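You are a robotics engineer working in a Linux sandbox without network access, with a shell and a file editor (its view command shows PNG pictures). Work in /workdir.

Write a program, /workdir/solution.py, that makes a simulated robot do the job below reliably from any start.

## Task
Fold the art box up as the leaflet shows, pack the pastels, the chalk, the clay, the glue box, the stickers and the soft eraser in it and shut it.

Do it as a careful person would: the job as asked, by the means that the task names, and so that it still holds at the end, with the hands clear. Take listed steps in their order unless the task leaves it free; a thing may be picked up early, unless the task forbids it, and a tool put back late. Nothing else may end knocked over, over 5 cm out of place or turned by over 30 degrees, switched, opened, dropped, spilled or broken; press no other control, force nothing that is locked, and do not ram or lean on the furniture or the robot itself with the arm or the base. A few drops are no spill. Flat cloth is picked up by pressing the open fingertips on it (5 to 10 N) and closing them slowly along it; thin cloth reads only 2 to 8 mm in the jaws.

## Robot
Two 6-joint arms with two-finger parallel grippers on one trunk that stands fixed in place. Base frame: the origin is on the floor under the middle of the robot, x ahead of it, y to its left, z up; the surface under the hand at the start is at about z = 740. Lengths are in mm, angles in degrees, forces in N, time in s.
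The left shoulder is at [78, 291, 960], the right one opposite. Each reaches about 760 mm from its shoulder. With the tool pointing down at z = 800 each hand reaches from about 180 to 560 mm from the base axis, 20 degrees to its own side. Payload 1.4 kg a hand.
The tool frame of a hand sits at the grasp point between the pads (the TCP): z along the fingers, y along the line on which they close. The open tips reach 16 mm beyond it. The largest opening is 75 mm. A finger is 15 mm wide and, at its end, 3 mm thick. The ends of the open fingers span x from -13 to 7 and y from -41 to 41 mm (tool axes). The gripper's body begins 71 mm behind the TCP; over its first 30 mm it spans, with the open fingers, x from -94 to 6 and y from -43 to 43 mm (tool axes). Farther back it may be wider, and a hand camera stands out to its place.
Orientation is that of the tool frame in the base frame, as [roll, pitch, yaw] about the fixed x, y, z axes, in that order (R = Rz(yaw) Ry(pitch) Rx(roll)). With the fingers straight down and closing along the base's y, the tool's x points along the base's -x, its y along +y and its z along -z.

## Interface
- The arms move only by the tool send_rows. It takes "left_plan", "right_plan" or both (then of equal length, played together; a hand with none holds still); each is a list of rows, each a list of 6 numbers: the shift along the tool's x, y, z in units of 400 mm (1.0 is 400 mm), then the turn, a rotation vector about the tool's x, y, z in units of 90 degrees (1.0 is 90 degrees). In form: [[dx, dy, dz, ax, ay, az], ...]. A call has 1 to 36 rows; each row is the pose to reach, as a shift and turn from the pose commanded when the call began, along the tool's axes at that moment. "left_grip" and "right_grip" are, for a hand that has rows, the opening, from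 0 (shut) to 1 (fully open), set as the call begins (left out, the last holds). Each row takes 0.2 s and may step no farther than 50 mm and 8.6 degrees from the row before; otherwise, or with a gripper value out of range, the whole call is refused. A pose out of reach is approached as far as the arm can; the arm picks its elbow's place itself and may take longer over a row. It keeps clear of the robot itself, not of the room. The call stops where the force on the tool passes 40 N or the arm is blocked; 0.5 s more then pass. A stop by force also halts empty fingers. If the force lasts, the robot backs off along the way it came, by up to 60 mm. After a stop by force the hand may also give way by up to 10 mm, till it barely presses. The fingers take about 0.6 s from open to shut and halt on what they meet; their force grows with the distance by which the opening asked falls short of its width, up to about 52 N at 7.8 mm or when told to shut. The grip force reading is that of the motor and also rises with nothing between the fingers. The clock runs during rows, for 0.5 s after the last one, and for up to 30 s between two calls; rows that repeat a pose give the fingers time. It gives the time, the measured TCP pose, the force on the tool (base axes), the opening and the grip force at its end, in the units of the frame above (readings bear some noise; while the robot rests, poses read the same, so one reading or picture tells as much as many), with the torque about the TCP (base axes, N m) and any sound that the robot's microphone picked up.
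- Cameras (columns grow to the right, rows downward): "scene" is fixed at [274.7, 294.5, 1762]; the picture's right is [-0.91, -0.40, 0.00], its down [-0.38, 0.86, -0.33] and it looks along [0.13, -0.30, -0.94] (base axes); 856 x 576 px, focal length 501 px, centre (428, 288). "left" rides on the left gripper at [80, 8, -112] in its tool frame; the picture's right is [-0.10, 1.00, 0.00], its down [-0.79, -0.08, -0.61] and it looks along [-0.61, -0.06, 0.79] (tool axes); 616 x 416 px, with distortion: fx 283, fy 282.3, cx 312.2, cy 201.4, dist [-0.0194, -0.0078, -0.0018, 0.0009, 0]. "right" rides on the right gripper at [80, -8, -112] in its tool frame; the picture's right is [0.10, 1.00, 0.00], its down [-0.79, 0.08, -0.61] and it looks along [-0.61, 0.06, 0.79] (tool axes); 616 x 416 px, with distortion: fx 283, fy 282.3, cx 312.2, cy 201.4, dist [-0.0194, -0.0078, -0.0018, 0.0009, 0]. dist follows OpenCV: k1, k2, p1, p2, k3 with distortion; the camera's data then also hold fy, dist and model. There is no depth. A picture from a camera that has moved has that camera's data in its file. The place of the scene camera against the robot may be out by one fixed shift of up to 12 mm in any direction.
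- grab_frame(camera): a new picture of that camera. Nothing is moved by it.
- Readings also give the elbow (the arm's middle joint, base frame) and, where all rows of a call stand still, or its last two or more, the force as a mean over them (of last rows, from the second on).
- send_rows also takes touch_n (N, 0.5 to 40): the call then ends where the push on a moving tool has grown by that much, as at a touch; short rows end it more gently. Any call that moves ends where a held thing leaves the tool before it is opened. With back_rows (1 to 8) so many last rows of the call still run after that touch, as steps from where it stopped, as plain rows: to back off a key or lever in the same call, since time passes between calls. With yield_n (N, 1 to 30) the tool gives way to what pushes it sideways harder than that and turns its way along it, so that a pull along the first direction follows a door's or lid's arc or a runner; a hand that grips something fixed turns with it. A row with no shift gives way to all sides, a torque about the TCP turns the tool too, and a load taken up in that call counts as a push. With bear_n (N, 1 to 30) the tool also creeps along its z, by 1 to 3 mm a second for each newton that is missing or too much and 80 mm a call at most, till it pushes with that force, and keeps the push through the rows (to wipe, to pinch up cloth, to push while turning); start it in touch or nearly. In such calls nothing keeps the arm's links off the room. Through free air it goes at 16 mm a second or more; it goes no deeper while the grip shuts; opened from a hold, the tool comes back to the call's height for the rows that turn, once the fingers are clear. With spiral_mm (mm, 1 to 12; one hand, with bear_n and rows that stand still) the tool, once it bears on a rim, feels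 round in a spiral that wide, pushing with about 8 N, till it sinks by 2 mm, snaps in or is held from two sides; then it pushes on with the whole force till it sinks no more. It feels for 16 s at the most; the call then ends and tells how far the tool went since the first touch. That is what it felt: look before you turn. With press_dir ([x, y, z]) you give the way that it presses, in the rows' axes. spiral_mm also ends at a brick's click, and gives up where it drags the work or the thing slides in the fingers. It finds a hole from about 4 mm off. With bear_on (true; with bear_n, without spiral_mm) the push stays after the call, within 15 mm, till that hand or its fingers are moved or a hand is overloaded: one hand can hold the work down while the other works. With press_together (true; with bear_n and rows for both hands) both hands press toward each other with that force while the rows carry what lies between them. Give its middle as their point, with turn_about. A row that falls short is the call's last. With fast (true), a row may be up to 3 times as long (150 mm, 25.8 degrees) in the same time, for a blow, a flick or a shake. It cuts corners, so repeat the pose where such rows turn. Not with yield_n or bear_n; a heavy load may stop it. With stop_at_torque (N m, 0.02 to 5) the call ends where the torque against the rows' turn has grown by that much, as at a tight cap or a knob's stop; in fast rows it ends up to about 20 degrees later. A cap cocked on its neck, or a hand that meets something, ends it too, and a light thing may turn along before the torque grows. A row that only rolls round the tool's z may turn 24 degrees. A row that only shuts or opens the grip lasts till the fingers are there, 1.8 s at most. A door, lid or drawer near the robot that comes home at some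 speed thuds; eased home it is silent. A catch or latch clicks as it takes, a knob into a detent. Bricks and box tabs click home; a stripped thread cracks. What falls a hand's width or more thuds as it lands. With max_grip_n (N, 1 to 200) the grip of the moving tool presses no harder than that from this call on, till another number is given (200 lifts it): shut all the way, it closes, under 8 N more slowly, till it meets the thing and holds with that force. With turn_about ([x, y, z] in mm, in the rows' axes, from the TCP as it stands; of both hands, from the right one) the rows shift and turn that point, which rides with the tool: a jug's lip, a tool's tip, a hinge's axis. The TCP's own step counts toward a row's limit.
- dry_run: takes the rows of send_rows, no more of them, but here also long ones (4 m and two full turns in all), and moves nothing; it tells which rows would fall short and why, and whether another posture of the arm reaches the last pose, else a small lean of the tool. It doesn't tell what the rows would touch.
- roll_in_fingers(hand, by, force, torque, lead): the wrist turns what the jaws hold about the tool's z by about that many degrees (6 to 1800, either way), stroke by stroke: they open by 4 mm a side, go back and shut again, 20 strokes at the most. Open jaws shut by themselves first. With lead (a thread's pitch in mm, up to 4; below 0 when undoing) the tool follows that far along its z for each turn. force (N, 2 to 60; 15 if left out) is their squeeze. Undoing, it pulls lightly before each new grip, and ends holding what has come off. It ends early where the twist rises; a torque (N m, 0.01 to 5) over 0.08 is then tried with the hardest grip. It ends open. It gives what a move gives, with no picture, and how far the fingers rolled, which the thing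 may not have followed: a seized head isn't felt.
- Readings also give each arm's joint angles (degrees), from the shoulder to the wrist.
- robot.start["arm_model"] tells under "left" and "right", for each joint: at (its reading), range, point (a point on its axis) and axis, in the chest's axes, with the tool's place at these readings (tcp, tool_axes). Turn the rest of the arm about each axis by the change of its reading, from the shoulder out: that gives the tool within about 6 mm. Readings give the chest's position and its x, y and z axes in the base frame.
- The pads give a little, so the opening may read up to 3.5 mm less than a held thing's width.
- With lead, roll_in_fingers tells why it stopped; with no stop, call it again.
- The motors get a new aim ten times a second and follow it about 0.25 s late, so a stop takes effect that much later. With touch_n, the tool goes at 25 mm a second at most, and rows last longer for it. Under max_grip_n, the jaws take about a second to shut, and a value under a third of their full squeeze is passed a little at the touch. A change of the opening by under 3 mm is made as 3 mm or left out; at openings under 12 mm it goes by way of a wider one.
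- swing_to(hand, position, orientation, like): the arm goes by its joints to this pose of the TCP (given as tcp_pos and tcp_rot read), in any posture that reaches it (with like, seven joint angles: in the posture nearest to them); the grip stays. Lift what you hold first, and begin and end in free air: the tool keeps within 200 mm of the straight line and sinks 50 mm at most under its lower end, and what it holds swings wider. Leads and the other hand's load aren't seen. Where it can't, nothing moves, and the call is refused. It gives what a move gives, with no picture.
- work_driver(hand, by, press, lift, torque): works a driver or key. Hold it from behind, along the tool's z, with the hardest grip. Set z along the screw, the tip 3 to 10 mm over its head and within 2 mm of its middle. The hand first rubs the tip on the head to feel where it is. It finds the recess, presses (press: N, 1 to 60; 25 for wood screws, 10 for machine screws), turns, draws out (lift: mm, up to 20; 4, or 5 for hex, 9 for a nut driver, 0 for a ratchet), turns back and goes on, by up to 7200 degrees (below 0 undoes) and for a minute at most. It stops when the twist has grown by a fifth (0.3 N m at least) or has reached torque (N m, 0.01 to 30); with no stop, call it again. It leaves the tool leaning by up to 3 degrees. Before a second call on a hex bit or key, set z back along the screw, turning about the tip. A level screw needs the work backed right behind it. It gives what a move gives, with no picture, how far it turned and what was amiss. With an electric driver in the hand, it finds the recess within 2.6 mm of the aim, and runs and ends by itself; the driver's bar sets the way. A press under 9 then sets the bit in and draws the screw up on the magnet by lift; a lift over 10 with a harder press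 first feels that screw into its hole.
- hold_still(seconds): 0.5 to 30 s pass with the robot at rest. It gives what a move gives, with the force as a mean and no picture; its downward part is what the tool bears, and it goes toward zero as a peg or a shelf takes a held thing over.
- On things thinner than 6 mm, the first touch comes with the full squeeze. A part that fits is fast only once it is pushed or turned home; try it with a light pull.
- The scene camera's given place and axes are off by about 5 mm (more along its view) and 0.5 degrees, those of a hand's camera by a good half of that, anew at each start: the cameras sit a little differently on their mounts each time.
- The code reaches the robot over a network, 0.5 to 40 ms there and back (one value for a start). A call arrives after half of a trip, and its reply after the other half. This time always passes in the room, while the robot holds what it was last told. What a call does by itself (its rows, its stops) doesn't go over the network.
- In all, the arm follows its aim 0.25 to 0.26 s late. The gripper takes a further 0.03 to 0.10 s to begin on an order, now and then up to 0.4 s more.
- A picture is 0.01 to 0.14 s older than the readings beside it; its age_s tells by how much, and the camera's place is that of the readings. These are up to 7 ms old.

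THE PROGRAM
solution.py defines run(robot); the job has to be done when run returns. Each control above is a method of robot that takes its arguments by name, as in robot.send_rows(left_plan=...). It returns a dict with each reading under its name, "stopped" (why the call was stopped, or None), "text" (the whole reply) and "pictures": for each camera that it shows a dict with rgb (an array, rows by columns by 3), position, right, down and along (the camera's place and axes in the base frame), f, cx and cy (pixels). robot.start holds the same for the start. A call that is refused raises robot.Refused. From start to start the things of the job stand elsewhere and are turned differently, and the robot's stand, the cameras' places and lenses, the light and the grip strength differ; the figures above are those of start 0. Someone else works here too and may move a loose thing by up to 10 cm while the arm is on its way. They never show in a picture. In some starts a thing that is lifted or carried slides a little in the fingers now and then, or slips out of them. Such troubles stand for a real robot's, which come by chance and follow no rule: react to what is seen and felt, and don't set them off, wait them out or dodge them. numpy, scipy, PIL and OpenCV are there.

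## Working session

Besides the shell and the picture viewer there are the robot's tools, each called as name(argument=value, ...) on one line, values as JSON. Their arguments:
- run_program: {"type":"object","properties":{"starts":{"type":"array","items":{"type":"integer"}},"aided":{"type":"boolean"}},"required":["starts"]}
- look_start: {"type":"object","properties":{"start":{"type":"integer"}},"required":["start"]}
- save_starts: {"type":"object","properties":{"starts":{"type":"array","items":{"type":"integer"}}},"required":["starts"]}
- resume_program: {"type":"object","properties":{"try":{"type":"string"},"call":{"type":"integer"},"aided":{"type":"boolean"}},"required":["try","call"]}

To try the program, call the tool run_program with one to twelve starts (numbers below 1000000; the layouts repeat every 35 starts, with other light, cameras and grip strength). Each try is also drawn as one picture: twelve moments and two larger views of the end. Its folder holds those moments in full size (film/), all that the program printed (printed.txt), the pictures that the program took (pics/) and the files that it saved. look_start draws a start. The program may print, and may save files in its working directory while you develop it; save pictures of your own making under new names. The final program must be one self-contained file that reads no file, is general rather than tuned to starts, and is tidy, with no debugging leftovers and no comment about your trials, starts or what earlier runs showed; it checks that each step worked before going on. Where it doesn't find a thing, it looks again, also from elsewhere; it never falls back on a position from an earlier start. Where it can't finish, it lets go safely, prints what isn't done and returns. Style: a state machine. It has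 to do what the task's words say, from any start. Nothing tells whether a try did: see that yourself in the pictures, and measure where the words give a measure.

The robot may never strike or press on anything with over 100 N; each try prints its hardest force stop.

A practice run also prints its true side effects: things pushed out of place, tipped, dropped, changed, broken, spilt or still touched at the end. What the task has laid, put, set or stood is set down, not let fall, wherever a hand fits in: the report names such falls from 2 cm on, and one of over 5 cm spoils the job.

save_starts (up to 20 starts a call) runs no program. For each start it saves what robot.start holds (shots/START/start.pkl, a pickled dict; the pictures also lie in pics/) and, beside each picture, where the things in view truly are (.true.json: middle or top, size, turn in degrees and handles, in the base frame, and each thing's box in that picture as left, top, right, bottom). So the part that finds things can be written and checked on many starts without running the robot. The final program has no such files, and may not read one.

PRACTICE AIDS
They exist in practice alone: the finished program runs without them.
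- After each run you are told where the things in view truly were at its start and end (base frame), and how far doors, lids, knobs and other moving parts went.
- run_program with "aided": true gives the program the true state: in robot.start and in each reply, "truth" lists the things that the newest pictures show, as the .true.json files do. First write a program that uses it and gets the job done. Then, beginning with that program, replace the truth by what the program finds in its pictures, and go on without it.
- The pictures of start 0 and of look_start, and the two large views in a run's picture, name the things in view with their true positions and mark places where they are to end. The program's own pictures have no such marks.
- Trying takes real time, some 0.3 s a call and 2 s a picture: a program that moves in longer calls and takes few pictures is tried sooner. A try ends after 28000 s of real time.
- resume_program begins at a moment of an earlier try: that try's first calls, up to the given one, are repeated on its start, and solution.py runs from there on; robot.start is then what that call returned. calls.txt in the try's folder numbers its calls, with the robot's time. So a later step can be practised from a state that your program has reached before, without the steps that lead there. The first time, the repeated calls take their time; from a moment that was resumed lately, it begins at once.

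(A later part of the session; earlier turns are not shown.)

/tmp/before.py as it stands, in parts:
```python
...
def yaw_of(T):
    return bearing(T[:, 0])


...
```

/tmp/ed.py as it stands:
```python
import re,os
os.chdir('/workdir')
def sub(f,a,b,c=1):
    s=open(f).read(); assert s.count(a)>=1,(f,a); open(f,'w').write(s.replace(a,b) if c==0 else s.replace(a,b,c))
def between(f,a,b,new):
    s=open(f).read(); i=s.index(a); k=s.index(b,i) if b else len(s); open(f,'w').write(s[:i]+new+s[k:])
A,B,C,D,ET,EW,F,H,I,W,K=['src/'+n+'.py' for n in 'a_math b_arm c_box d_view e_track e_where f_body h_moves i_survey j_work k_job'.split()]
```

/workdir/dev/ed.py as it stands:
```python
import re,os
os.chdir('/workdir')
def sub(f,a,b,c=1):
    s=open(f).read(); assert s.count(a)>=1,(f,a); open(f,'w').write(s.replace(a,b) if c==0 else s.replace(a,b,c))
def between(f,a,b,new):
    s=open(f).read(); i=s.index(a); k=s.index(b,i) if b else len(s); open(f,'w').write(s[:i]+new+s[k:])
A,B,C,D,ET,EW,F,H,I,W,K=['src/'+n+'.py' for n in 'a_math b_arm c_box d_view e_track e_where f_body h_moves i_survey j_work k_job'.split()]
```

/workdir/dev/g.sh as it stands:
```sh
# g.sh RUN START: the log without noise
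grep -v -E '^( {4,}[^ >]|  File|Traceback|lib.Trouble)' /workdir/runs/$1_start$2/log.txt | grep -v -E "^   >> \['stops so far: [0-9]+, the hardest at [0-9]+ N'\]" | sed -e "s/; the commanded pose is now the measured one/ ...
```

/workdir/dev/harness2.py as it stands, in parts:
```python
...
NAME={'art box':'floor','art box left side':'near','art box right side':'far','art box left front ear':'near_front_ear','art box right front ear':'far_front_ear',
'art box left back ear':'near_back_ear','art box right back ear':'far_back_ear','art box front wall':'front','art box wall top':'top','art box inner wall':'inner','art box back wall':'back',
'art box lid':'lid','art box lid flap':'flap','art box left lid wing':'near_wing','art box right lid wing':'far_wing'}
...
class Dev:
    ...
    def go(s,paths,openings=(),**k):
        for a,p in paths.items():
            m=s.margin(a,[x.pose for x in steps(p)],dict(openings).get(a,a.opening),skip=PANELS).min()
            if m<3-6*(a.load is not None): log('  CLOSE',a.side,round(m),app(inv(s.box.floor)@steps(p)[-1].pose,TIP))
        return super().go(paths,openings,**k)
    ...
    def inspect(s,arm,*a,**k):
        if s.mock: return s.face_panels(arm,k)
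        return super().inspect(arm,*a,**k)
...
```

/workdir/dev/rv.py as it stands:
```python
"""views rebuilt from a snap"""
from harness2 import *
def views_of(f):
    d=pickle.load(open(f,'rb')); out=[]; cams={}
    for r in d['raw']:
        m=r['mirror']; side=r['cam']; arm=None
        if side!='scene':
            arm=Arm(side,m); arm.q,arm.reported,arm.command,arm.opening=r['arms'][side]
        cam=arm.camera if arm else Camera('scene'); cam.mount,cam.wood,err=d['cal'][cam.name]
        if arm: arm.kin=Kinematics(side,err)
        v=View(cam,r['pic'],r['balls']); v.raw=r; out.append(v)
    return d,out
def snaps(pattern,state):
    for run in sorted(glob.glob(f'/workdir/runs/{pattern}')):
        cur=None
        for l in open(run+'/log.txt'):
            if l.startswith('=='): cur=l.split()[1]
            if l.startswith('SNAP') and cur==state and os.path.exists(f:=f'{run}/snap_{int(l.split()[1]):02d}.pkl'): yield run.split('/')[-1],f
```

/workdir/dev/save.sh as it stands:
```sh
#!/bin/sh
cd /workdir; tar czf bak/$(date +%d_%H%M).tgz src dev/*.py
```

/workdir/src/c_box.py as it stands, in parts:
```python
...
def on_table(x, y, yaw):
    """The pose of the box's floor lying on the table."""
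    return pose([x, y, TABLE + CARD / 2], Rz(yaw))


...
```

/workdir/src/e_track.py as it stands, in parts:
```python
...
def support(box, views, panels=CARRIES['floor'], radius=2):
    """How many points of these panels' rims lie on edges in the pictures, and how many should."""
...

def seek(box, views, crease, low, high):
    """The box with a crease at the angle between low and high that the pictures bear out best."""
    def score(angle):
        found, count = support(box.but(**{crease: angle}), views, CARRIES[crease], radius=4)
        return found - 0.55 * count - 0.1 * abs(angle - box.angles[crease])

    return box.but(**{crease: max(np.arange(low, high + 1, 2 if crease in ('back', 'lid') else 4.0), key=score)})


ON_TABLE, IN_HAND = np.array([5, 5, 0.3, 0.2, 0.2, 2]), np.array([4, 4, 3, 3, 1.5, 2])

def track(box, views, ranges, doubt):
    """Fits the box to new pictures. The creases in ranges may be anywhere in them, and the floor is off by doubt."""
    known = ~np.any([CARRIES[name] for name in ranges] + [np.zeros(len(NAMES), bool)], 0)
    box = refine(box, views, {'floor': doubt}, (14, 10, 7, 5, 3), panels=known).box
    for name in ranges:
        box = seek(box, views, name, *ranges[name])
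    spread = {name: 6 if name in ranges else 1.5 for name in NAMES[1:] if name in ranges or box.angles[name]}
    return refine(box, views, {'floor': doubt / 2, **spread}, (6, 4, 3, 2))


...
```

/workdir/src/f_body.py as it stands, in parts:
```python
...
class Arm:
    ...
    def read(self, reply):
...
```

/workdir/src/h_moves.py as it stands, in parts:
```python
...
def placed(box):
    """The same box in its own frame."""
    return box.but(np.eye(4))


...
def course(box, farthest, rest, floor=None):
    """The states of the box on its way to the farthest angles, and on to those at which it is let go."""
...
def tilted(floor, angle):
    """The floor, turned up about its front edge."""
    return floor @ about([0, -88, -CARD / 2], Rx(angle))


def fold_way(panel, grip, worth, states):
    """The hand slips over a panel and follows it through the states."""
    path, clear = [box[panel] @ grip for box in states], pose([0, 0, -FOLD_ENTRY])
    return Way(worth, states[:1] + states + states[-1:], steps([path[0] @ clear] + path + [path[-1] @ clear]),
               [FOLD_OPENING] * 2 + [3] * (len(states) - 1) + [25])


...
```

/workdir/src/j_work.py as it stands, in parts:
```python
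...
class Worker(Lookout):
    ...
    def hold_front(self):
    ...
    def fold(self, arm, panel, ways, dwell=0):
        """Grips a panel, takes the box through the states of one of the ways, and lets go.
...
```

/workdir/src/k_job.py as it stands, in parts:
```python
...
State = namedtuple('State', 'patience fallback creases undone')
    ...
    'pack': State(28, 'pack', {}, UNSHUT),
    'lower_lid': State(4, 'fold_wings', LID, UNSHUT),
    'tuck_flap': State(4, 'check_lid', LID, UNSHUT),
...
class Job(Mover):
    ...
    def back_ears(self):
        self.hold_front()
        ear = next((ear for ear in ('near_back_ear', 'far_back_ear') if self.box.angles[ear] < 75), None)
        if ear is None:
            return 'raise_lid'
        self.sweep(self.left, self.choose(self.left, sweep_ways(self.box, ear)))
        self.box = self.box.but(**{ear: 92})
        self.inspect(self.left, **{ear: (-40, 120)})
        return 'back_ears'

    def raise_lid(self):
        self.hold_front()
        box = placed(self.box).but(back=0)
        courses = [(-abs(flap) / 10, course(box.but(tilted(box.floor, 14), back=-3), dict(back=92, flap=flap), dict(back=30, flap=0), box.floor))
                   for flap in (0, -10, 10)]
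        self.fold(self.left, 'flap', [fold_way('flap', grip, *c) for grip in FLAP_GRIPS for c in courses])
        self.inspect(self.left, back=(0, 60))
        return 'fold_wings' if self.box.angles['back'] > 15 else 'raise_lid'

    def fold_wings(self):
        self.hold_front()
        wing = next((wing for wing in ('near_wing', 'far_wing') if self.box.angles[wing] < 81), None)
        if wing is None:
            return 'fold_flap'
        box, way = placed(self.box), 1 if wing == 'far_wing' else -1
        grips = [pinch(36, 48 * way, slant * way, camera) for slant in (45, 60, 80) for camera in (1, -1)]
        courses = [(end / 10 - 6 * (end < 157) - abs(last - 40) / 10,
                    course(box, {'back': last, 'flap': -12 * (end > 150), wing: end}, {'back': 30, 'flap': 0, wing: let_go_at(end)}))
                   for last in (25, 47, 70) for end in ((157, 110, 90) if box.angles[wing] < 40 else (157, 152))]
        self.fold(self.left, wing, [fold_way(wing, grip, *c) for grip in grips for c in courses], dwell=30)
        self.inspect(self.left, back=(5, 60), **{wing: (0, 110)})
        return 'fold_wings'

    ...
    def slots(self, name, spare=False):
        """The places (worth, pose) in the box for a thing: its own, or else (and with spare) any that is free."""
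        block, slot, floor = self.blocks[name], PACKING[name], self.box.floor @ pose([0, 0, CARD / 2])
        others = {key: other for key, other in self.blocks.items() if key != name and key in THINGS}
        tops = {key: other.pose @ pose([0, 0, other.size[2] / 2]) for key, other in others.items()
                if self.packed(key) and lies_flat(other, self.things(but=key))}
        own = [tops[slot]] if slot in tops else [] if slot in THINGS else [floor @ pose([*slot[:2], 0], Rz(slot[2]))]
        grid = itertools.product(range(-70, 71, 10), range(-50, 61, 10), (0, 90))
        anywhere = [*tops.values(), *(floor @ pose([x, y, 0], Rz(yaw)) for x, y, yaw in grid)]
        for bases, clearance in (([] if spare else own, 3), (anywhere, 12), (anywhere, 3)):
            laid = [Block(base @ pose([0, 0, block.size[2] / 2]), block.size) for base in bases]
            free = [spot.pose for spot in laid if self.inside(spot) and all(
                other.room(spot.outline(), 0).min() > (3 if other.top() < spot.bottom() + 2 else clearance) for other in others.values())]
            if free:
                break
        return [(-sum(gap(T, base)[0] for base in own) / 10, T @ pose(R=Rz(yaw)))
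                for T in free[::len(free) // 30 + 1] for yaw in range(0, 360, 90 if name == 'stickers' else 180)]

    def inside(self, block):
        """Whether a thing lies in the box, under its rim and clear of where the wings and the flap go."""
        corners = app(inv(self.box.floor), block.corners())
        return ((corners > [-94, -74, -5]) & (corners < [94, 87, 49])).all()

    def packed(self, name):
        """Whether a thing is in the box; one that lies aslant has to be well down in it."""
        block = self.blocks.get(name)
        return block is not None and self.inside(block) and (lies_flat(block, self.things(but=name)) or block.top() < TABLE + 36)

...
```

View /tmp/m.png

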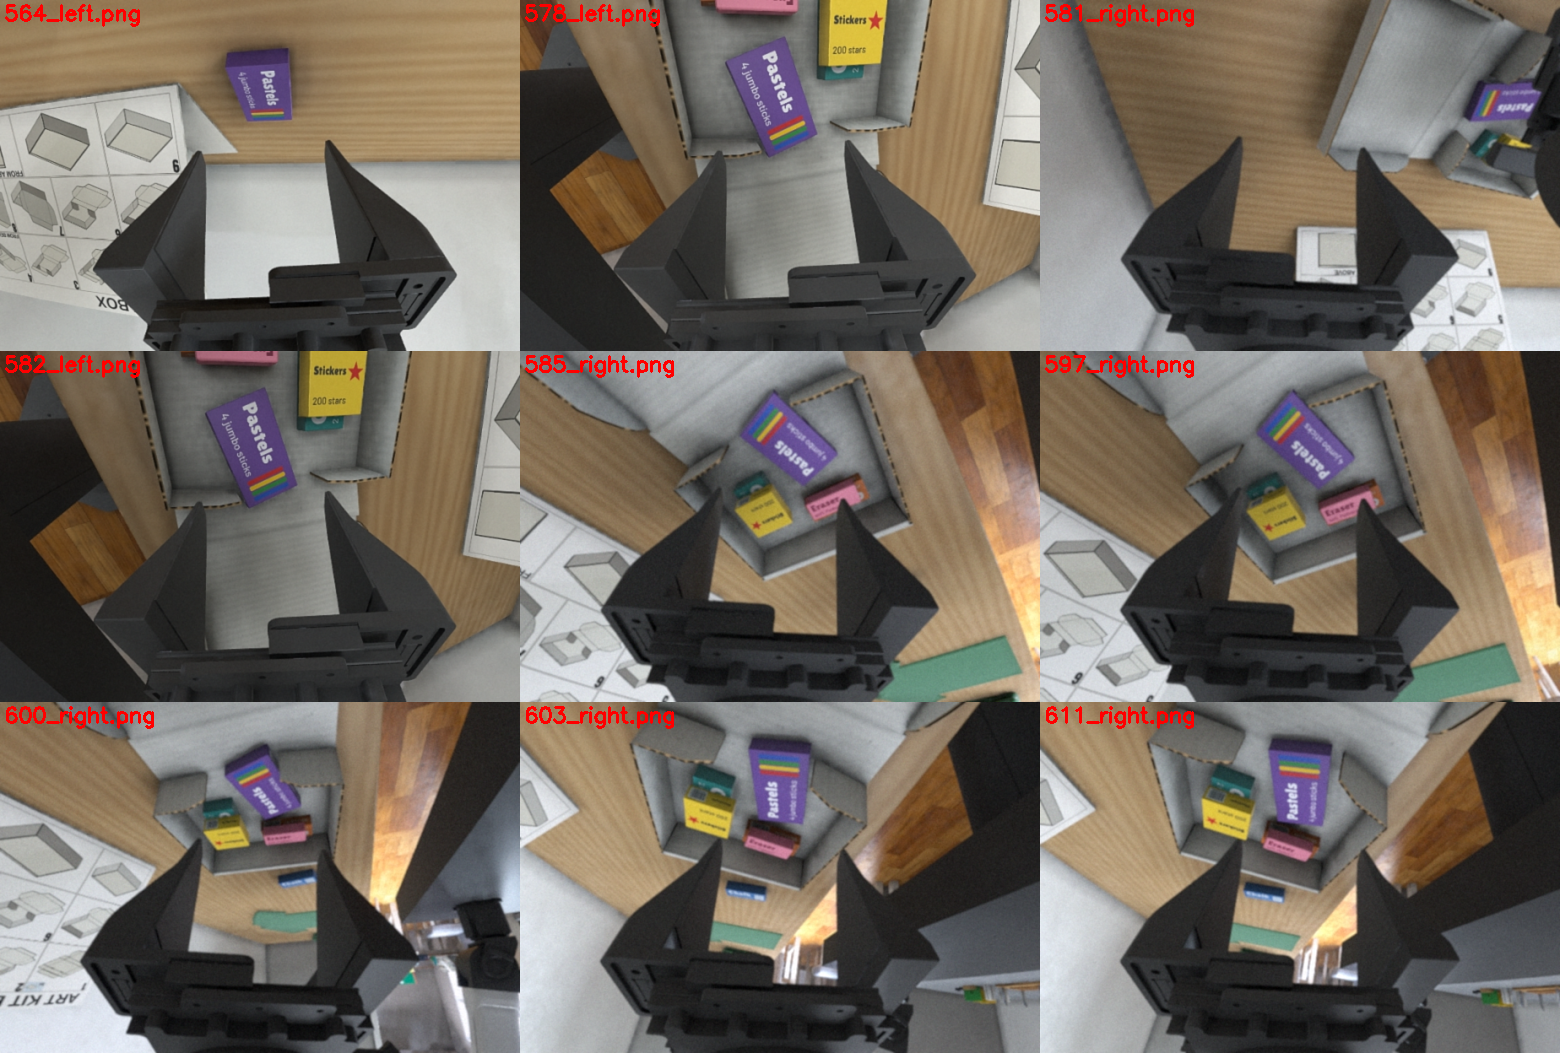

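```bash
cd /workdir; sh dev/save.sh; cd dev; cat > p_.py <<'E'
from ed import *
between(ET,'def seek(box, views, crease, low, high):','ON_TABLE, IN_HAND =','''def merit(box, views, crease):
    """By how much the pictures bear out the panels that a crease carries; below 0 they speak against them."""
    found, count = support(box, views, CARRIES[crease], radius=4)
    return found - 0.55 * count


def seek(box, views, crease, low, high):
    """The box with a crease at the angle between low and high that the pictures bear out best."""
    def score(angle):
        return merit(box.but(**{crease: angle}), views, crease) - 0.1 * abs(angle - box.angles[crease])

    return box.but(**{crease: max(np.arange(low, high + 1, 2 if crease in ('back', 'lid') else 4.0), key=score)})


def seek_open_lid(box, views):
    """The box with its lid open, if the pictures clearly show that; else as it is."""
    boxes = [seek(seek(box.but(lid=lid), views, 'back', 0, 92), views, 'lid', 0, 50) for lid in (0, 15, 30)]
    best = max(boxes, key=lambda box: merit(box, views, 'back'))
    return best if merit(best, views, 'back') > max(merit(box, views, 'back'), 0) + 15 else box


''')
sub(ET,'''        box = seek(box, views, name, *ranges[name])
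''','''        box = seek(box, views, name, *ranges[name])
        box = seek_open_lid(box, views) if name == 'lid' else box
''')
sub(K,"if self.inside(spot) and all(","if self.inside(spot, 4) and all(")
between(K,'    def inside(self, block):','    def packed(self, name):','''    def inside(self, block, margin=0):
        """Whether a thing lies in the box, under its rim and clear of where the wings and the flap go.

        With a margin it is clear of the back ears, too.
        """
        corners = app(inv(self.box.floor), block.corners())
        return ((corners > [margin - 94, margin - 74, -5]) & (corners < [94 - margin, 87 - 3 * margin, 49])).all()

''')
between(K,'    def raise_lid(self):','        self.fold(self.left, \'flap\', [fold_way(\'flap\', grip, *c) for grip in FLAP_GRIPS for c in courses])\n        self.inspect(self.left, back=(0, 60))','''    def raise_lid(self):
        """Creases the back wall; the box is tilted for that if the flap lies on the table."""
        self.hold_front()
        box = placed(self.box)
        start = box if box.angles['flap'] > 40 else box.but(tilted(box.floor, 14), back=-3)
        courses = [(-abs(flap) / 10, course(start, dict(back=92, flap=flap), dict(back=30, flap=0), box.floor))
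                   for flap in (0, -10, 10)]
''')
sub(K,'back=(5, 60)','back=(0, 60)',0)
sub(K,'''        self.hold_front()
        self.closing = path''','''        self.hold_front()
        self.inspect(left, back=(0, 60))
        if self.box.angles['back'] < 15:
            return 'raise_lid'
        self.closing = path''')
sub(K,"'lower_lid': State(4,","'lower_lid': State(6,")
E
python3 p_.py; sed -n '/def raise_lid/,/def fold_wings/p' ../src/k_job.py
cat > q43.py <<'E'
from rv import *
import sys
pat=sys.argv[1]
for state in sys.argv[2:]:
  for run,f in snaps(pat,state):
    d,V=views_of(f); box,a,k=d['before']
    if 'back' not in k and 'lid' not in k and state!='pack': continue
    if state in('fold_flap','pack'):
        box=box.but(back=88,lid=94,flap=90); k=dict(back=(0,92),lid=(0,100))
    box=box.but(on_table(*box.floor[:2,3],yaw_of(box.floor)))
    import lib; rec=[]
    def spy(box,views,f=seek_open_lid):
        boxes = [seek(seek(box.but(lid=lid), views, 'back', 0, 92), views, 'lid', 0, 50) for lid in (0, 15, 30)]
        best = max(boxes, key=lambda box: merit(box, views, 'back'))
        rec.append((round(merit(box,views,'back')),round(merit(best,views,'back')),best.angles['back'],best.angles['lid']))
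        return best if rec[-1][1]>max(rec[-1][0],0)+15 else box
    track.__globals__['seek_open_lid']=spy
    t0=time.process_time(); b=track(box,V,k,ON_TABLE).box
    T={NAME[t['name']]:t['now'] for v in V for t in v.raw['truth'] if 'now' in t}
    print(run,state,f[-6:-4],[tuple(map(int,r)) for r in rec],{n:(round(b.angles[n]),round(d['box'].angles[n]),T.get(n)) for n in ('back','lid')},round(time.process_time()-t0,1),flush=True)
E
timeout 500 python3 q43.py '087_*' lower_lid tuck_flap check_lid fold_flap
```

```text
    def raise_lid(self):
        """Creases the back wall; the box is tilted for that if the flap lies on the table."""
        self.hold_front()
        box = placed(self.box)
        start = box if box.angles['flap'] > 40 else box.but(tilted(box.floor, 14), back=-3)
        courses = [(-abs(flap) / 10, course(start, dict(back=92, flap=flap), dict(back=30, flap=0), box.floor))
                   for flap in (0, -10, 10)]
        self.fold(self.left, 'flap', [fold_way('flap', grip, *c) for grip in FLAP_GRIPS for c in courses])
        self.inspect(self.left, back=(0, 60))
        return 'fold_wings' if self.box.angles['back'] > 15 else 'raise_lid'

    def fold_wings(self):
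087_start2418 lower_lid 37 [(71, -27, 90, 0)] {'back': (89, 89, 90.5), 'lid': (64, 64, 62.6)} 0.6
087_start2428 lower_lid 34 [(46, -8, 82, 14)] {'back': (91, 91, 90.5), 'lid': (62, 62, 63.2)} 0.6
087_start2432 lower_lid 40 [(71, 21, 90, 2)] {'back': (90, 90, 90.5), 'lid': (64, 64, 63.5)} 0.6
087_start2433 lower_lid 37 [(76, -14, 92, 50)] {'back': (91, 91, 90.5), 'lid': (61, 61, 62.6)} 0.6
087_start2435 lower_lid 35 [(99, -21, 90, 0)] {'back': (91, 91, 90.5), 'lid': (62, 62, 63.3)} 0.7
087_start2437 lower_lid 39 [(58, -9, 88, 0)] {'back': (91, 91, 90.5), 'lid': (63, 63, 64.2)} 0.6
087_start2438 lower_lid 36 [(69, -18, 90, 0)] {'back': (89, 89, 90.5), 'lid': (64, 64, 63.0)} 0.6
087_start2442 lower_lid 33 [(110, -4, 88, 0)] {'back': (92, 92, 90.5), 'lid': (62, 62, 64.2)} 0.7
087_start2443 lower_lid 35 [(72, -11, 92, 0)] {'back': (91, 91, 90.5), 'lid': (63, 63, 63.6)} 0.6
087_start2444 lower_lid 34 [(69, -24, 88, 0)] {'back': (91, 91, 90.5), 'lid': (63, 63, 63.5)} 0.6
087_start2445 lower_lid 34 [(51, -10, 20, 30)] {'back': (91, 91, 90.5), 'lid': (61, 61, 62.1)} 0.6
087_start2448 lower_lid 35 [(65, -26, 90, 4)] {'back': (90, 90, 90.5), 'lid': (64, 64, 63.0)} 0.6
087_start2418 tuck_flap 38 [(107, 11, 80, 14)] {'back': (90, 90, 89.0), 'lid': (87, 87, 86.4)} 0.5
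087_start2428 tuck_flap 35 [(88, 6, 92, 46)] {'back': (92, 92, 90.1), 'lid': (82, 82, 83.8)} 0.5
087_start2432 tuck_flap 41 [(120, 36, 92, 44)] {'back': (90, 90, 89.5), 'lid': (84, 84, 85.2)} 0.5
087_start2433 tuck_flap 38 [(114, 18, 92, 50)] {'back': (90, 90, 89.0), 'lid': (86, 86, 86.6)} 0.5
087_start2435 tuck_flap 36 [(110, 7, 92, 50)] {'back': (90, 90, 88.7), 'lid': (86, 86, 87.1)} 0.5
087_start2437 tuck_flap 40 [(96, 28, 92, 50)] {'back': (91, 91, 89.9), 'lid': (83, 83, 84.2)} 0.5
087_start2438 tuck_flap 37 [(79, 15, 92, 48)] {'back': (90, 90, 89.2), 'lid': (86, 86, 86.4)} 0.5
087_start2442 tuck_flap 34 [(114, 2, 86, 2)] {'back': (92, 92, 90.1), 'lid': (82, 82, 83.9)} 0.5
087_start2443 tuck_flap 36 [(83, 17, 92, 50)] {'back': (92, 92, 89.9), 'lid': (82, 82, 84.5)} 0.5
087_start2444 tuck_flap 35 [(87, -6, 92, 18)] {'back': (91, 91, 89.9), 'lid': (83, 83, 84.5)} 0.5
087_start2445 tuck_flap 35 [(108, -8, 14, 28)] {'back': (91, 91, 89.2), 'lid': (85, 85, 86.2)} 0.5
087_start2448 tuck_flap 36 [(77, -13, 92, 26)] {'back': (90, 90, 89.6), 'lid': (85, 85, 85.1)} 0.5
087_start2418 check_lid 39 [(153, -9, 90, 0)] {'back': (87, 87, 87.7), 'lid': (94, 94, 94.6)} 0.8
087_start2428 check_lid 36 [(128, -2, 90, 42)] {'back': (87, 87, 87.8), 'lid': (93, 93, 94.5)} 0.8
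087_start2432 check_lid 42 [(165, 29, 90, 34)] {'back': (87, 87, 87.8), 'lid': (95, 95, 94.5)} 0.9
087_start2433 check_lid 39 [(159, 37, 88, 50)] {'back': (88, 88, 87.8), 'lid': (94, 94, 94.5)} 0.8
087_start2435 check_lid 37 [(121, 15, 90, 50)] {'back': (89, 89, 87.7), 'lid': (94, 94, 94.6)} 0.8
087_start2437 check_lid 41 [(130, 20, 92, 46)] {'back': (85, 85, 87.9), 'lid': (96, 96, 94.4)} 0.8
087_start2438 check_lid 38 [(128, 23, 88, 48)] {'back': (85, 85, 87.7), 'lid': (96, 96, 94.6)} 0.8
087_start2442 check_lid 35 [(130, 29, 90, 48)] {'back': (87, 87, 87.7), 'lid': (93, 93, 94.1)} 0.8
087_start2443 check_lid 37 [(115, 7, 84, 50)] {'back': (84, 84, 87.7), 'lid': (96, 96, 94.6)} 0.8
087_start2444 check_lid 36 [(124, -17, 86, 48)] {'back': (87, 87, 87.7), 'lid': (93, 93, 94.2)} 0.8
087_start2445 check_lid 36 [(143, -39, 74, 16)] {'back': (88, 88, 87.8), 'lid': (93, 93, 94.6)} 0.8
087_start2448 check_lid 37 [(96, -26, 84, 12)] {'back': (88, 88, 87.7), 'lid': (95, 95, 94.6)} 0.8
087_start2418 fold_flap 27 [(80, 129, 26, 0)] {'back': (27, 27, 27.3), 'lid': (0, 0, None)} 0.9
087_start2418 fold_flap 28 [(67, 102, 24, 0)] {'back': (24, 22, None), 'lid': (-3, 0, None)} 0.8
087_start2428 fold_flap 24 [(28, 110, 26, 0)] {'back': (25, 25, 25.9), 'lid': (0, 0, None)} 0.8
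087_start2428 fold_flap 25 [(66, 153, 26, 0)] {'back': (28, 27, None), 'lid': (-2, 0, -0.2)} 0.9
087_start2432 fold_flap 28 [(54, 61, 26, 0)] {'back': (90, 26, 26.6), 'lid': (90, 0, None)} 0.7
087_start2432 fold_flap 29 [(89, 168, 22, 0)] {'back': (24, 23, None), 'lid': (-1, 0, None)} 0.9
087_start2433 fold_flap 27 [(111, 117, 26, 0)] {'back': (91, 26, 26.4), 'lid': (87, 0, None)} 1.0
087_start2433 fold_flap 28 [(68, 148, 22, 0)] {'back': (23, 24, None), 'lid': (1, 0, None)} 0.9
087_start2435 fold_flap 25 [(80, 122, 26, 0)] {'back': (26, 26, 26.8), 'lid': (1, 0, -0.5)} 0.9
087_start2435 fold_flap 26 [(94, 105, 20, 0)] {'back': (88, 23, None), 'lid': (89, 0, None)} 1.0
087_start2437 fold_flap 29 [(100, 121, 26, 0)] {'back': (25, 26, 26.8), 'lid': (2, 0, None)} 0.9
087_start2437 fold_flap 30 [(110, 91, 22, 0)] {'back': (89, 24, None), 'lid': (90, 0, None)} 0.9
087_start2438 fold_flap 26 [(86, 116, 26, 0)] {'back': (26, 26, 26.4), 'lid': (1, 0, None)} 0.9
087_start2438 fold_flap 27 [(52, 139, 22, 0)] {'back': (23, 22, None), 'lid': (-1, 0, -0.4)} 0.9
087_start2442 fold_flap 23 [(66, 121, 26, 2)] {'back': (27, 26, 26.6), 'lid': (0, 0, None)} 0.9
087_start2442 fold_flap 24 [(49, 97, 22, 0)] {'back': (24, 23, 23.8), 'lid': (0, 0, None)} 0.8
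087_start2443 fold_flap 25 [(91, 116, 28, 0)] {'back': (26, 27, 27.3), 'lid': (3, 0, None)} 0.9
087_start2443 fold_flap 26 [(62, 150, 22, 2)] {'back': (23, 25, None), 'lid': (1, 0, None)} 0.9
087_start2444 fold_flap 24 [(64, 95, 26, 0)] {'back': (26, 26, 26.2), 'lid': (0, 0, None)} 0.9
087_start2444 fold_flap 25 [(56, 124, 14, 14)] {'back': (15, 22, None), 'lid': (11, 0, None)} 0.9
087_start2445 fold_flap 24 [(42, 103, 26, 0)] {'back': (27, 26, 26.7), 'lid': (-1, 0, None)} 0.8
087_start2445 fold_flap 25 [(56, 125, 24, 0)] {'back': (25, 23, 24.0), 'lid': (-2, 0, None)} 0.9
087_start2448 fold_flap 25 [(53, 103, 26, 0)] {'back': (26, 26, 26.3), 'lid': (1, 0, None)} 0.9
087_start2448 fold_flap 26 [(90, 121, 20, 0)] {'back': (24, 23, None), 'lid': (-5, 0, None)} 0.9
```

```bash
cd /workdir; sh dev/g.sh 096 3018 200 | sed -n '/== hook_side/,/== recover/p' | head -70; grep -n "STIFFNESS\|FLEX" src/b_arm.py
```

```text
== hook_side at call 129, 214 s, cpu 0.4
plan 7
  OFF left [27.3  6. ] call 140 [ 55.2   9.9 142.  -18.4  89.6 -58.7] [ 54.7  10.  141.3 -23.3  91.8 -59.6]
  side: l tip [-105.9   19.8   94.5] err [ 7.  -1.8  6.7] [-0.1 -1.7 -0.2] F [ 3.1 -1.1 -0.5] w 2.0
  OFF left [19.8  3.5] call 142 [ 47.6   9.8 115.7  17.1  80.1 -61.6] [ 46.7  10.  114.6  14.8  80.3 -62. ]
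== carry_blank at call 145, 250 s, cpu 0.2
  landed: l tip [-111.5   28.8   32.1] err [ 7.2 -2.2  9.9] [-0.2 -1.9  0. ] F [-1.7  0.1  6.7] w 2.0
SNAP 5 near far 0.86 [399. -52.] -20 err [1.  0.4 0.1] tilt 0 far=18 near=56
  evidence [[123.0, 150.0], [56.0, 60.0]]
== raise_sides at call 154, 266 s, cpu 0.5
  OFF right [130.7  25.6] call 164 [ 27.1  42.   99.6  26.3  74.  -39.1] [ 28.7  49.1 105.2  38.2  71.4 -36.1]
SNAP 6 far far_front_ear 0.81 [385. -52.] -24 err [-0.4  0.2  0.1] tilt 0 far=90 ffe=-39
  evidence [[140.0, 176.0], [35.0, 36.0]]
== raise_sides at call 166, 304 s, cpu 0.7
  CLOSE right 2 [-41.3 -10.6  14.6]
SNAP 7 near near_front_ear 0.82 [385. -51.] -24 err [-1.4  0.4  0.1] tilt 0 near=89 nfe=-40
  evidence [[62.0, 78.0], [32.0, 51.0]]
== raise_sides at call 174, 323 s, cpu 0.6
== front_ears at call 174, 323 s, cpu 0.0
plan 12
  grip: r tip [ 130.8 -111.5   36.6] err [2.  5.1 3.4] [ 0.8 -0.5 -0.2] F [1.1 0.9 0.1] w 2.0
  bent: r tip [ 83.1 -48.   36.2] err [ 5.5 -0.4  2.6] [-0.6 -1.6  0.2] F [0.9 0.1 1.1] w 2.0
SNAP 8 far_front_ear 0.76 [384. -51.] -24 err [-1.8  0.6  0. ] tilt 0 ffe=86
  evidence [[47.0, 53.0]]
== front_ears at call 187, 348 s, cpu 0.7
plan -28 (array([398., -51.]), -24)
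  OFF left [55.9 10.7] call 191 [ 27.8  46.   94.9  27.7  54.1 -76.5] [ 26.8  50.6  95.7  21.1  63.8 -80.5]
  OFF left [105.9  16.6] call 192 [ 28.2  45.4  96.7  26.6  54.2 -76.2] [ 28.3  52.8 101.1  29.2  63.9 -78.2]
SNAP 9 look 0.80 [385. -51.] -24 err [-0.9  0.8  0.1] tilt 0 
plan -28 (array([392., -51.]), -24)
  OFF left [58.6 11.7] call 196 [ 27.5  47.3  92.5  30.3  53.5 -76.8] [ 26.4  51.8  93.4  22.4  63.7 -81. ]
  OFF left [103.8  16.2] call 197 [ 27.9  46.4  95.   28.3  53.5 -76.3] [ 27.9  54.   98.9  30.5  63.9 -78.7]
SNAP 10 look 0.80 [386. -50.] -24 err [-0.8  1.1  0.1] tilt 0 near=92/89
plan -27 (array([393., -50.]), -24)
  OFF left [61.9 12.6] call 201 [ 27.3  48.5  90.4  32.5  53.  -76.8] [ 25.9  53.   91.1  23.7  63.6 -81.4]
  OFF left [101.6  15.8] call 202 [ 27.5  47.6  92.9  30.6  52.9 -76.5] [ 27.5  55.2  96.7  31.8  63.8 -79.2]
SNAP 11 look 0.79 [386. -51.] -24 err [-0.8  0.5  0. ] tilt 0 near=92/89
plan -27 (array([393., -51.]), -24)
  OFF left [65.1 13.6] call 206 [ 27.   49.8  88.1  34.9  52.5 -77.2] [ 25.5  54.3  88.8  25.1  63.5 -81.9]
  OFF left [100.1  15.3] call 207 [ 27.1  48.8  90.8  32.8  52.4 -76.9] [ 27.1  56.5  94.4  33.1  63.7 -79.7]
SNAP 12 look 0.80 [387. -51.] -24 err [-0.9  0.6  0.2] tilt 0 near=92/89
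PRINT front_ears: the left hand cannot reach its work
== recover at call 207, 395 s, cpu 6.8
7:STIFFNESS = np.array([80, 80, 80, 10, 10, 10.0])  # N m per radian
8:FLEX = np.array([0.06, 0.06, 0.06, 0.6, 0.6, 0.6])  # degrees per N m that the readings do not show
39:    return np.stack(torques, -1) * FLEX
```

```bash
cd /workdir/dev; cat > p_.py <<'E'
from ed import *
between(ET,'def seek_open_lid(box, views):','ON_TABLE, IN_HAND =','''def seek_open_lid(box, views):
    """The box with its lid open if the pictures show that, for the rim of an open box passes for a shut lid."""
    boxes = [seek(seek(box.but(lid=lid), views, 'back', 0, 92), views, 'lid', 0, 40) for lid in (0, 15, 30)]
    best = max(boxes, key=lambda box: merit(box, views, 'lid'))
    return best if merit(best, views, 'lid') > 25 else box


''')
E
python3 p_.py
python3 - <<'E'
s=open('q43.py').read()
a=s.index('        boxes = [seek'); b=s.index("    track.__globals__")
s=s[:a]+'''        boxes = [seek(seek(box.but(lid=lid), views, 'back', 0, 92), views, 'lid', 0, 40) for lid in (0, 15, 30)]
        best = max(boxes, key=lambda box: merit(box, views, 'lid'))
        rec.append((round(merit(best,views,'lid')),best.angles['back'],best.angles['lid']))
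        return best if rec[-1][0]>25 else box
'''+s[b:]
s=s.replace("    print(run,state,f[-6:-4]","    R.setdefault(state,[]).append(rec[0][0])\n    if (rec[0][0]>5 if state not in('fold_flap','pack') else rec[0][0]<50): print(run,state,f[-6:-4]").replace("pat=sys.argv[1]","pat=sys.argv[1]; R={}")
s+="for k,v in R.items(): print(k,len(v),np.percentile(v,[0,5,50,95,100]))\n"
open('q43.py','w').write(s)
E
(timeout 550 python3 q43.py '0[78][1578]_*' lower_lid tuck_flap check_lid > /tmp/a.txt 2>&1 &) ; timeout 550 python3 q43.py '08[17]_*' pack; sleep 20; cat /tmp/a.txt
```

```text
081_start2310 pack 27 [(29, 20, 18)] {'back': (17, 23, None), 'lid': (12, 0, -0.5)} 0.7
081_start2318 pack 33 [(48, 16, 14)] {'back': (14, 22, 22.1), 'lid': (10, 0, None)} 0.7
081_start2318 pack 34 [(48, 24, 0)] {'back': (22, 22, 22.1), 'lid': (2, 0, None)} 0.7
081_start2322 pack 33 [(37, 24, 2)] {'back': (23, 23, 23.0), 'lid': (1, 0, None)} 0.8
081_start2323 pack 32 [(27, 20, 0)] {'back': (24, 22, None), 'lid': (-4, 0, None)} 0.8
081_start2323 pack 33 [(-9, 64, 0)] {'back': (88, 22, 22.3), 'lid': (89, 0, None)} 0.8
081_start2323 pack 35 [(-15, 76, 14)] {'back': (91, 22, 22.3), 'lid': (88, 0, None)} 0.8
081_start2323 pack 37 [(31, 20, 0)] {'back': (24, 22, 22.3), 'lid': (-6, 0, -0.7)} 0.8
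081_start2323 pack 39 [(29, 20, 0)] {'back': (24, 22, 22.3), 'lid': (-5, 0, -0.7)} 0.8
081_start2323 pack 41 [(28, 20, 0)] {'back': (24, 22, None), 'lid': (-5, 0, -0.7)} 0.9
081_start2323 pack 43 [(28, 20, 0)] {'back': (24, 22, 22.3), 'lid': (-5, 0, -0.7)} 0.8
081_start2323 pack 45 [(25, 20, 0)] {'back': (90, 22, 22.3), 'lid': (90, 0, -0.7)} 0.8
081_start2325 pack 33 [(41, 22, 0)] {'back': (22, 22, 22.6), 'lid': (0, 0, None)} 0.8
081_start2344 pack 31 [(37, 14, 16)] {'back': (16, 22, 23.0), 'lid': (11, 0, None)} 0.8
087_start2418 pack 33 [(49, 24, 2)] {'back': (20, 21, 22.3), 'lid': (1, 0, None)} 0.7
087_start2432 pack 33 [(41, 20, 0)] {'back': (22, 22, None), 'lid': (-3, 0, -0.6)} 0.9
087_start2442 pack 27 [(42, 24, 0)] {'back': (26, 22, 23.2), 'lid': (-3, 0, -0.6)} 0.8
087_start2442 pack 29 [(34, 24, 0)] {'back': (22, 22, 23.2), 'lid': (1, 0, None)} 0.8
087_start2444 pack 29 [(41, 20, 2)] {'back': (21, 21, 22.6), 'lid': (1, 0, -0.7)} 0.9
087_start2445 pack 31 [(36, 22, 4)] {'back': (23, 23, 23.5), 'lid': (0, 0, None)} 0.8
087_start2445 pack 33 [(37, 14, 16)] {'back': (19, 23, 23.5), 'lid': (8, 0, None)} 0.8
087_start2448 pack 29 [(42, 26, 0)] {'back': (24, 22, 22.5), 'lid': (-2, 0, None)} 0.8
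pack 163 [-15.   31.3 107.  180.  208. ]
Traceback (most recent call last):
  File "/workdir/dev/q43.py", line 20, in <module>
    R.setdefault(state,[]).append(rec[0][0])
                                  ~~~^^^
IndexError: list index out of range
```

```bash
cd /workdir; for f in runs/0[6-9]*/log.txt; do awk -v F=$f '/^==/{st=$2} st=="front_ears" && /^SNAP/{ if(p!=""){print F, p, "->", $0; p=""}; last=$0} st=="front_ears" && /^plan.*array/{match(last,/\[[^]]*\]/); p=substr(last,RSTART,RLENGTH) " " $0}' $f; done | grep -v 096_ | cut -c1-150 | tail -40
```

```text
runs/075_start2125/log.txt [ 383. -106.] plan 3 (array([ 404., -106.]), -17) -> SNAP 8 look 0.81 [ 384. -106.] -17 err [-0.8  0.6 -0.1] tilt 0 
runs/075_start2126/log.txt [394. -84.] plan 5 (array([408., -84.]), -10) -> SNAP 8 look 0.72 [395. -85.] -10 err [-0.9 -0.4  0.2] tilt 0 
runs/075_start2132/log.txt [396. -35.] plan 5 (array([410., -35.]), -16) -> SNAP 10 look 0.73 [398. -35.] -16 err [-1.  -0.4  0.1] tilt 0 
runs/075_start2133/log.txt [393. -95.] plan 5 (array([407., -95.]), -15) -> SNAP 8 look 0.81 [394. -96.] -15 err [-0.9 -0.2  0.2] tilt 0 
runs/078_start2209/log.txt [ 388. -126.] plan -31 (array([ 402., -126.]), -21) -> SNAP 11 look 0.83 [ 400. -127.] -21 err [-1.2  1.1 -0.1] tilt 0 
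runs/078_start2209/log.txt [ 399. -128.] plan 2 (array([ 420., -128.]), -21) -> SNAP 13 look 0.79 [ 417. -129.] -21 err [-1.   0.8 -0.2] tilt 0 
runs/078_start2212/log.txt [ 395. -126.] plan 4 (array([ 416., -126.]), -17) -> SNAP 12 look 0.79 [ 410. -127.] -17 err [-0.8  0.1  0.2] tilt 0 
runs/078_start2221/log.txt [398. -82.] plan 5 (array([412., -82.]), -20) -> SNAP 12 look 0.81 [399. -82.] -20 err [-1.4 -0.5 -0.4] tilt 0 
runs/078_start2221/log.txt [399. -82.] plan 5 (array([413., -82.]), -20) -> SNAP 13 look 0.82 [400. -83.] -20 err [-1.  -0.5 -0.2] tilt 0 
runs/078_start2221/log.txt [400. -83.] plan 5 (array([414., -83.]), -20) -> SNAP 14 look 0.81 [401. -82.] -20 err [-0.7  0.2 -0.2] tilt 0 
runs/078_start2221/log.txt [401. -82.] plan 5 (array([415., -82.]), -20) -> SNAP 15 look 0.80 [410. -83.] -21 err [-1.  -0.2 -0.2] tilt 0 
runs/078_start2244/log.txt [ 390. -126.] plan -1 (array([ 411., -126.]), -19) -> SNAP 12 look 0.79 [ 405. -128.] -19 err [-1.3  0.8 -0.1] tilt 0 
runs/078_start2244/log.txt [ 405. -128.] plan 5 (array([ 419., -128.]), -19) -> SNAP 13 look 0.78 [ 417. -129.] -19 err [-1.6  1.1 -0.2] tilt 0 
runs/078_start2247/log.txt [ 394. -128.] plan 4 (array([ 415., -140.]), -18) -> SNAP 14 look 0.84 [ 414. -140.] -18 err [-2.2  0.8  0.2] tilt 0 
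runs/081_start2316/log.txt [394. -68.] plan 0 (array([401., -68.]), -20) -> SNAP 8 look 0.83 [394. -68.] -20 err [-0.8  0.3 -0.1] tilt 0 
runs/081_start2316/log.txt [394. -68.] plan 0 (array([408., -56.]), -20) -> SNAP 9 look 0.81 [399. -62.] -20 err [-1.2  0.3 -0. ] tilt 0 
runs/081_start2318/log.txt [394. -49.] plan 5 (array([408., -49.]), -20) -> SNAP 12 look 0.80 [395. -49.] -20 err [-1.4 -0.4 -0. ] tilt 0 
runs/081_start2322/log.txt [393. -54.] plan 5 (array([407., -54.]), -15) -> SNAP 8 look 0.81 [394. -55.] -15 err [-0.6  0.3  0.4] tilt 0 
runs/081_start2322/log.txt [394. -55.] plan 5 (array([408., -55.]), -15) -> SNAP 9 look 0.80 [395. -55.] -15 err [-0.4  0.3  0.4] tilt 0 
runs/081_start2323/log.txt [394. -96.] plan 5 (array([408., -96.]), -16) -> SNAP 9 look 0.41 [397. -92.] -16 err [ 0.4  4.6 -0.1] tilt 0 nfe=31/29
runs/081_start2325/log.txt [391. -34.] plan 5 (array([405., -34.]), -15) -> SNAP 8 look 0.83 [393. -34.] -15 err [-1.  -0.  -0.1] tilt 0 
runs/081_start2325/log.txt [393. -34.] plan 5 (array([407., -34.]), -15) -> SNAP 9 look 0.83 [393. -34.] -15 err [-0.7  0.3 -0.2] tilt 0 
runs/081_start2325/log.txt [393. -34.] plan 5 (array([407., -34.]), -15) -> SNAP 10 look 0.81 [396. -35.] -15 err [-0.5  0.1 -0.3] tilt 0 
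runs/087_start2418/log.txt [393. -53.] plan 5 (array([407., -53.]), -15) -> SNAP 10 look 0.77 [394. -52.] -15 err [-0.1  0.2  0. ] tilt 0 
runs/087_start2418/log.txt [394. -52.] plan 5 (array([408., -52.]), -15) -> SNAP 11 look 0.77 [395. -52.] -15 err [0.2 0.2 0.1] tilt 0 
runs/087_start2418/log.txt [395. -52.] plan 5 (array([409., -52.]), -15) -> SNAP 12 look 0.82 [399. -52.] -15 err [0.1 1.  0.2] tilt 0 
runs/087_start2428/log.txt [ 395. -110.] plan 5 (array([ 409., -110.]), -10) -> SNAP 8 look 0.75 [ 397. -109.] -10 err [-2.2  1.4 -0.1] tilt 0 
runs/087_start2432/log.txt [394. -63.] plan 5 (array([408., -63.]), -15) -> SNAP 10 look 0.82 [395. -63.] -15 err [-1.1  0.3 -0. ] tilt 0 
runs/087_start2432/log.txt [395. -63.] plan 5 (array([409., -63.]), -15) -> SNAP 11 look 0.86 [396. -63.] -15 err [-0.6  0.9 -0.1] tilt 0 
runs/087_start2433/log.txt [395.  -2.] plan 4 (array([409.,  -2.]), -20) -> SNAP 8 look 0.84 [396.  -2.] -20 err [-0.4  0.4  0. ] tilt 0 
runs/087_start2433/log.txt [396.  -2.] plan 5 (array([410.,  -2.]), -20) -> SNAP 9 look 0.84 [396.  -3.] -20 err [-0.   0.3  0.1] tilt 0 
runs/087_start2433/log.txt [396.  -3.] plan 5 (array([410.,  -3.]), -20) -> SNAP 10 look 0.85 [398.  -2.] -20 err [0.3 0.7 0. ] tilt 0 
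runs/087_start2433/log.txt [398.  -2.] plan 5 (array([412.,  -2.]), -20) -> SNAP 11 look 0.83 [407.  -2.] -21 err [0.3 0.8 0.1] tilt 0 
runs/087_start2435/log.txt [ 393. -130.] plan 4 (array([ 407., -130.]), -16) -> SNAP 8 look 0.66 [ 395. -131.] -16 err [-0.1 -0.5  0. ] tilt 0 
runs/087_start2435/log.txt [ 395. -131.] plan 5 (array([ 409., -131.]), -16) -> SNAP 9 look 0.65 [ 396. -132.] -16 err [ 1.4 -1.   0.1] tilt 0 
runs/087_start2437/log.txt [392. -80.] plan 5 (array([406., -80.]), -15) -> SNAP 10 look 0.71 [393. -80.] -15 err [-0.5 -0.5 -0.2] tilt 0 
runs/087_start2437/log.txt [393. -80.] plan 5 (array([407., -80.]), -15) -> SNAP 11 look 0.81 [394. -80.] -15 err [-0.5  0.2 -0.4] tilt 0 
runs/087_start2437/log.txt [394. -80.] plan 5 (array([408., -80.]), -15) -> SNAP 12 look 0.80 [396. -79.] -15 err [-0.4  1.2 -0.3] tilt 0 
runs/087_start2444/log.txt [393. -65.] plan 5 (array([407., -65.]), -10) -> SNAP 8 look 0.79 [394. -65.] -10 err [-1.   0.3 -0. ] tilt 0 
runs/087_start2448/log.txt [396. -96.] plan 6 (array([403., -96.]), -15) -> SNAP 8 look 0.80 [397. -96.] -15 err [-1.6 -0.7  0.1] tilt 0 
```

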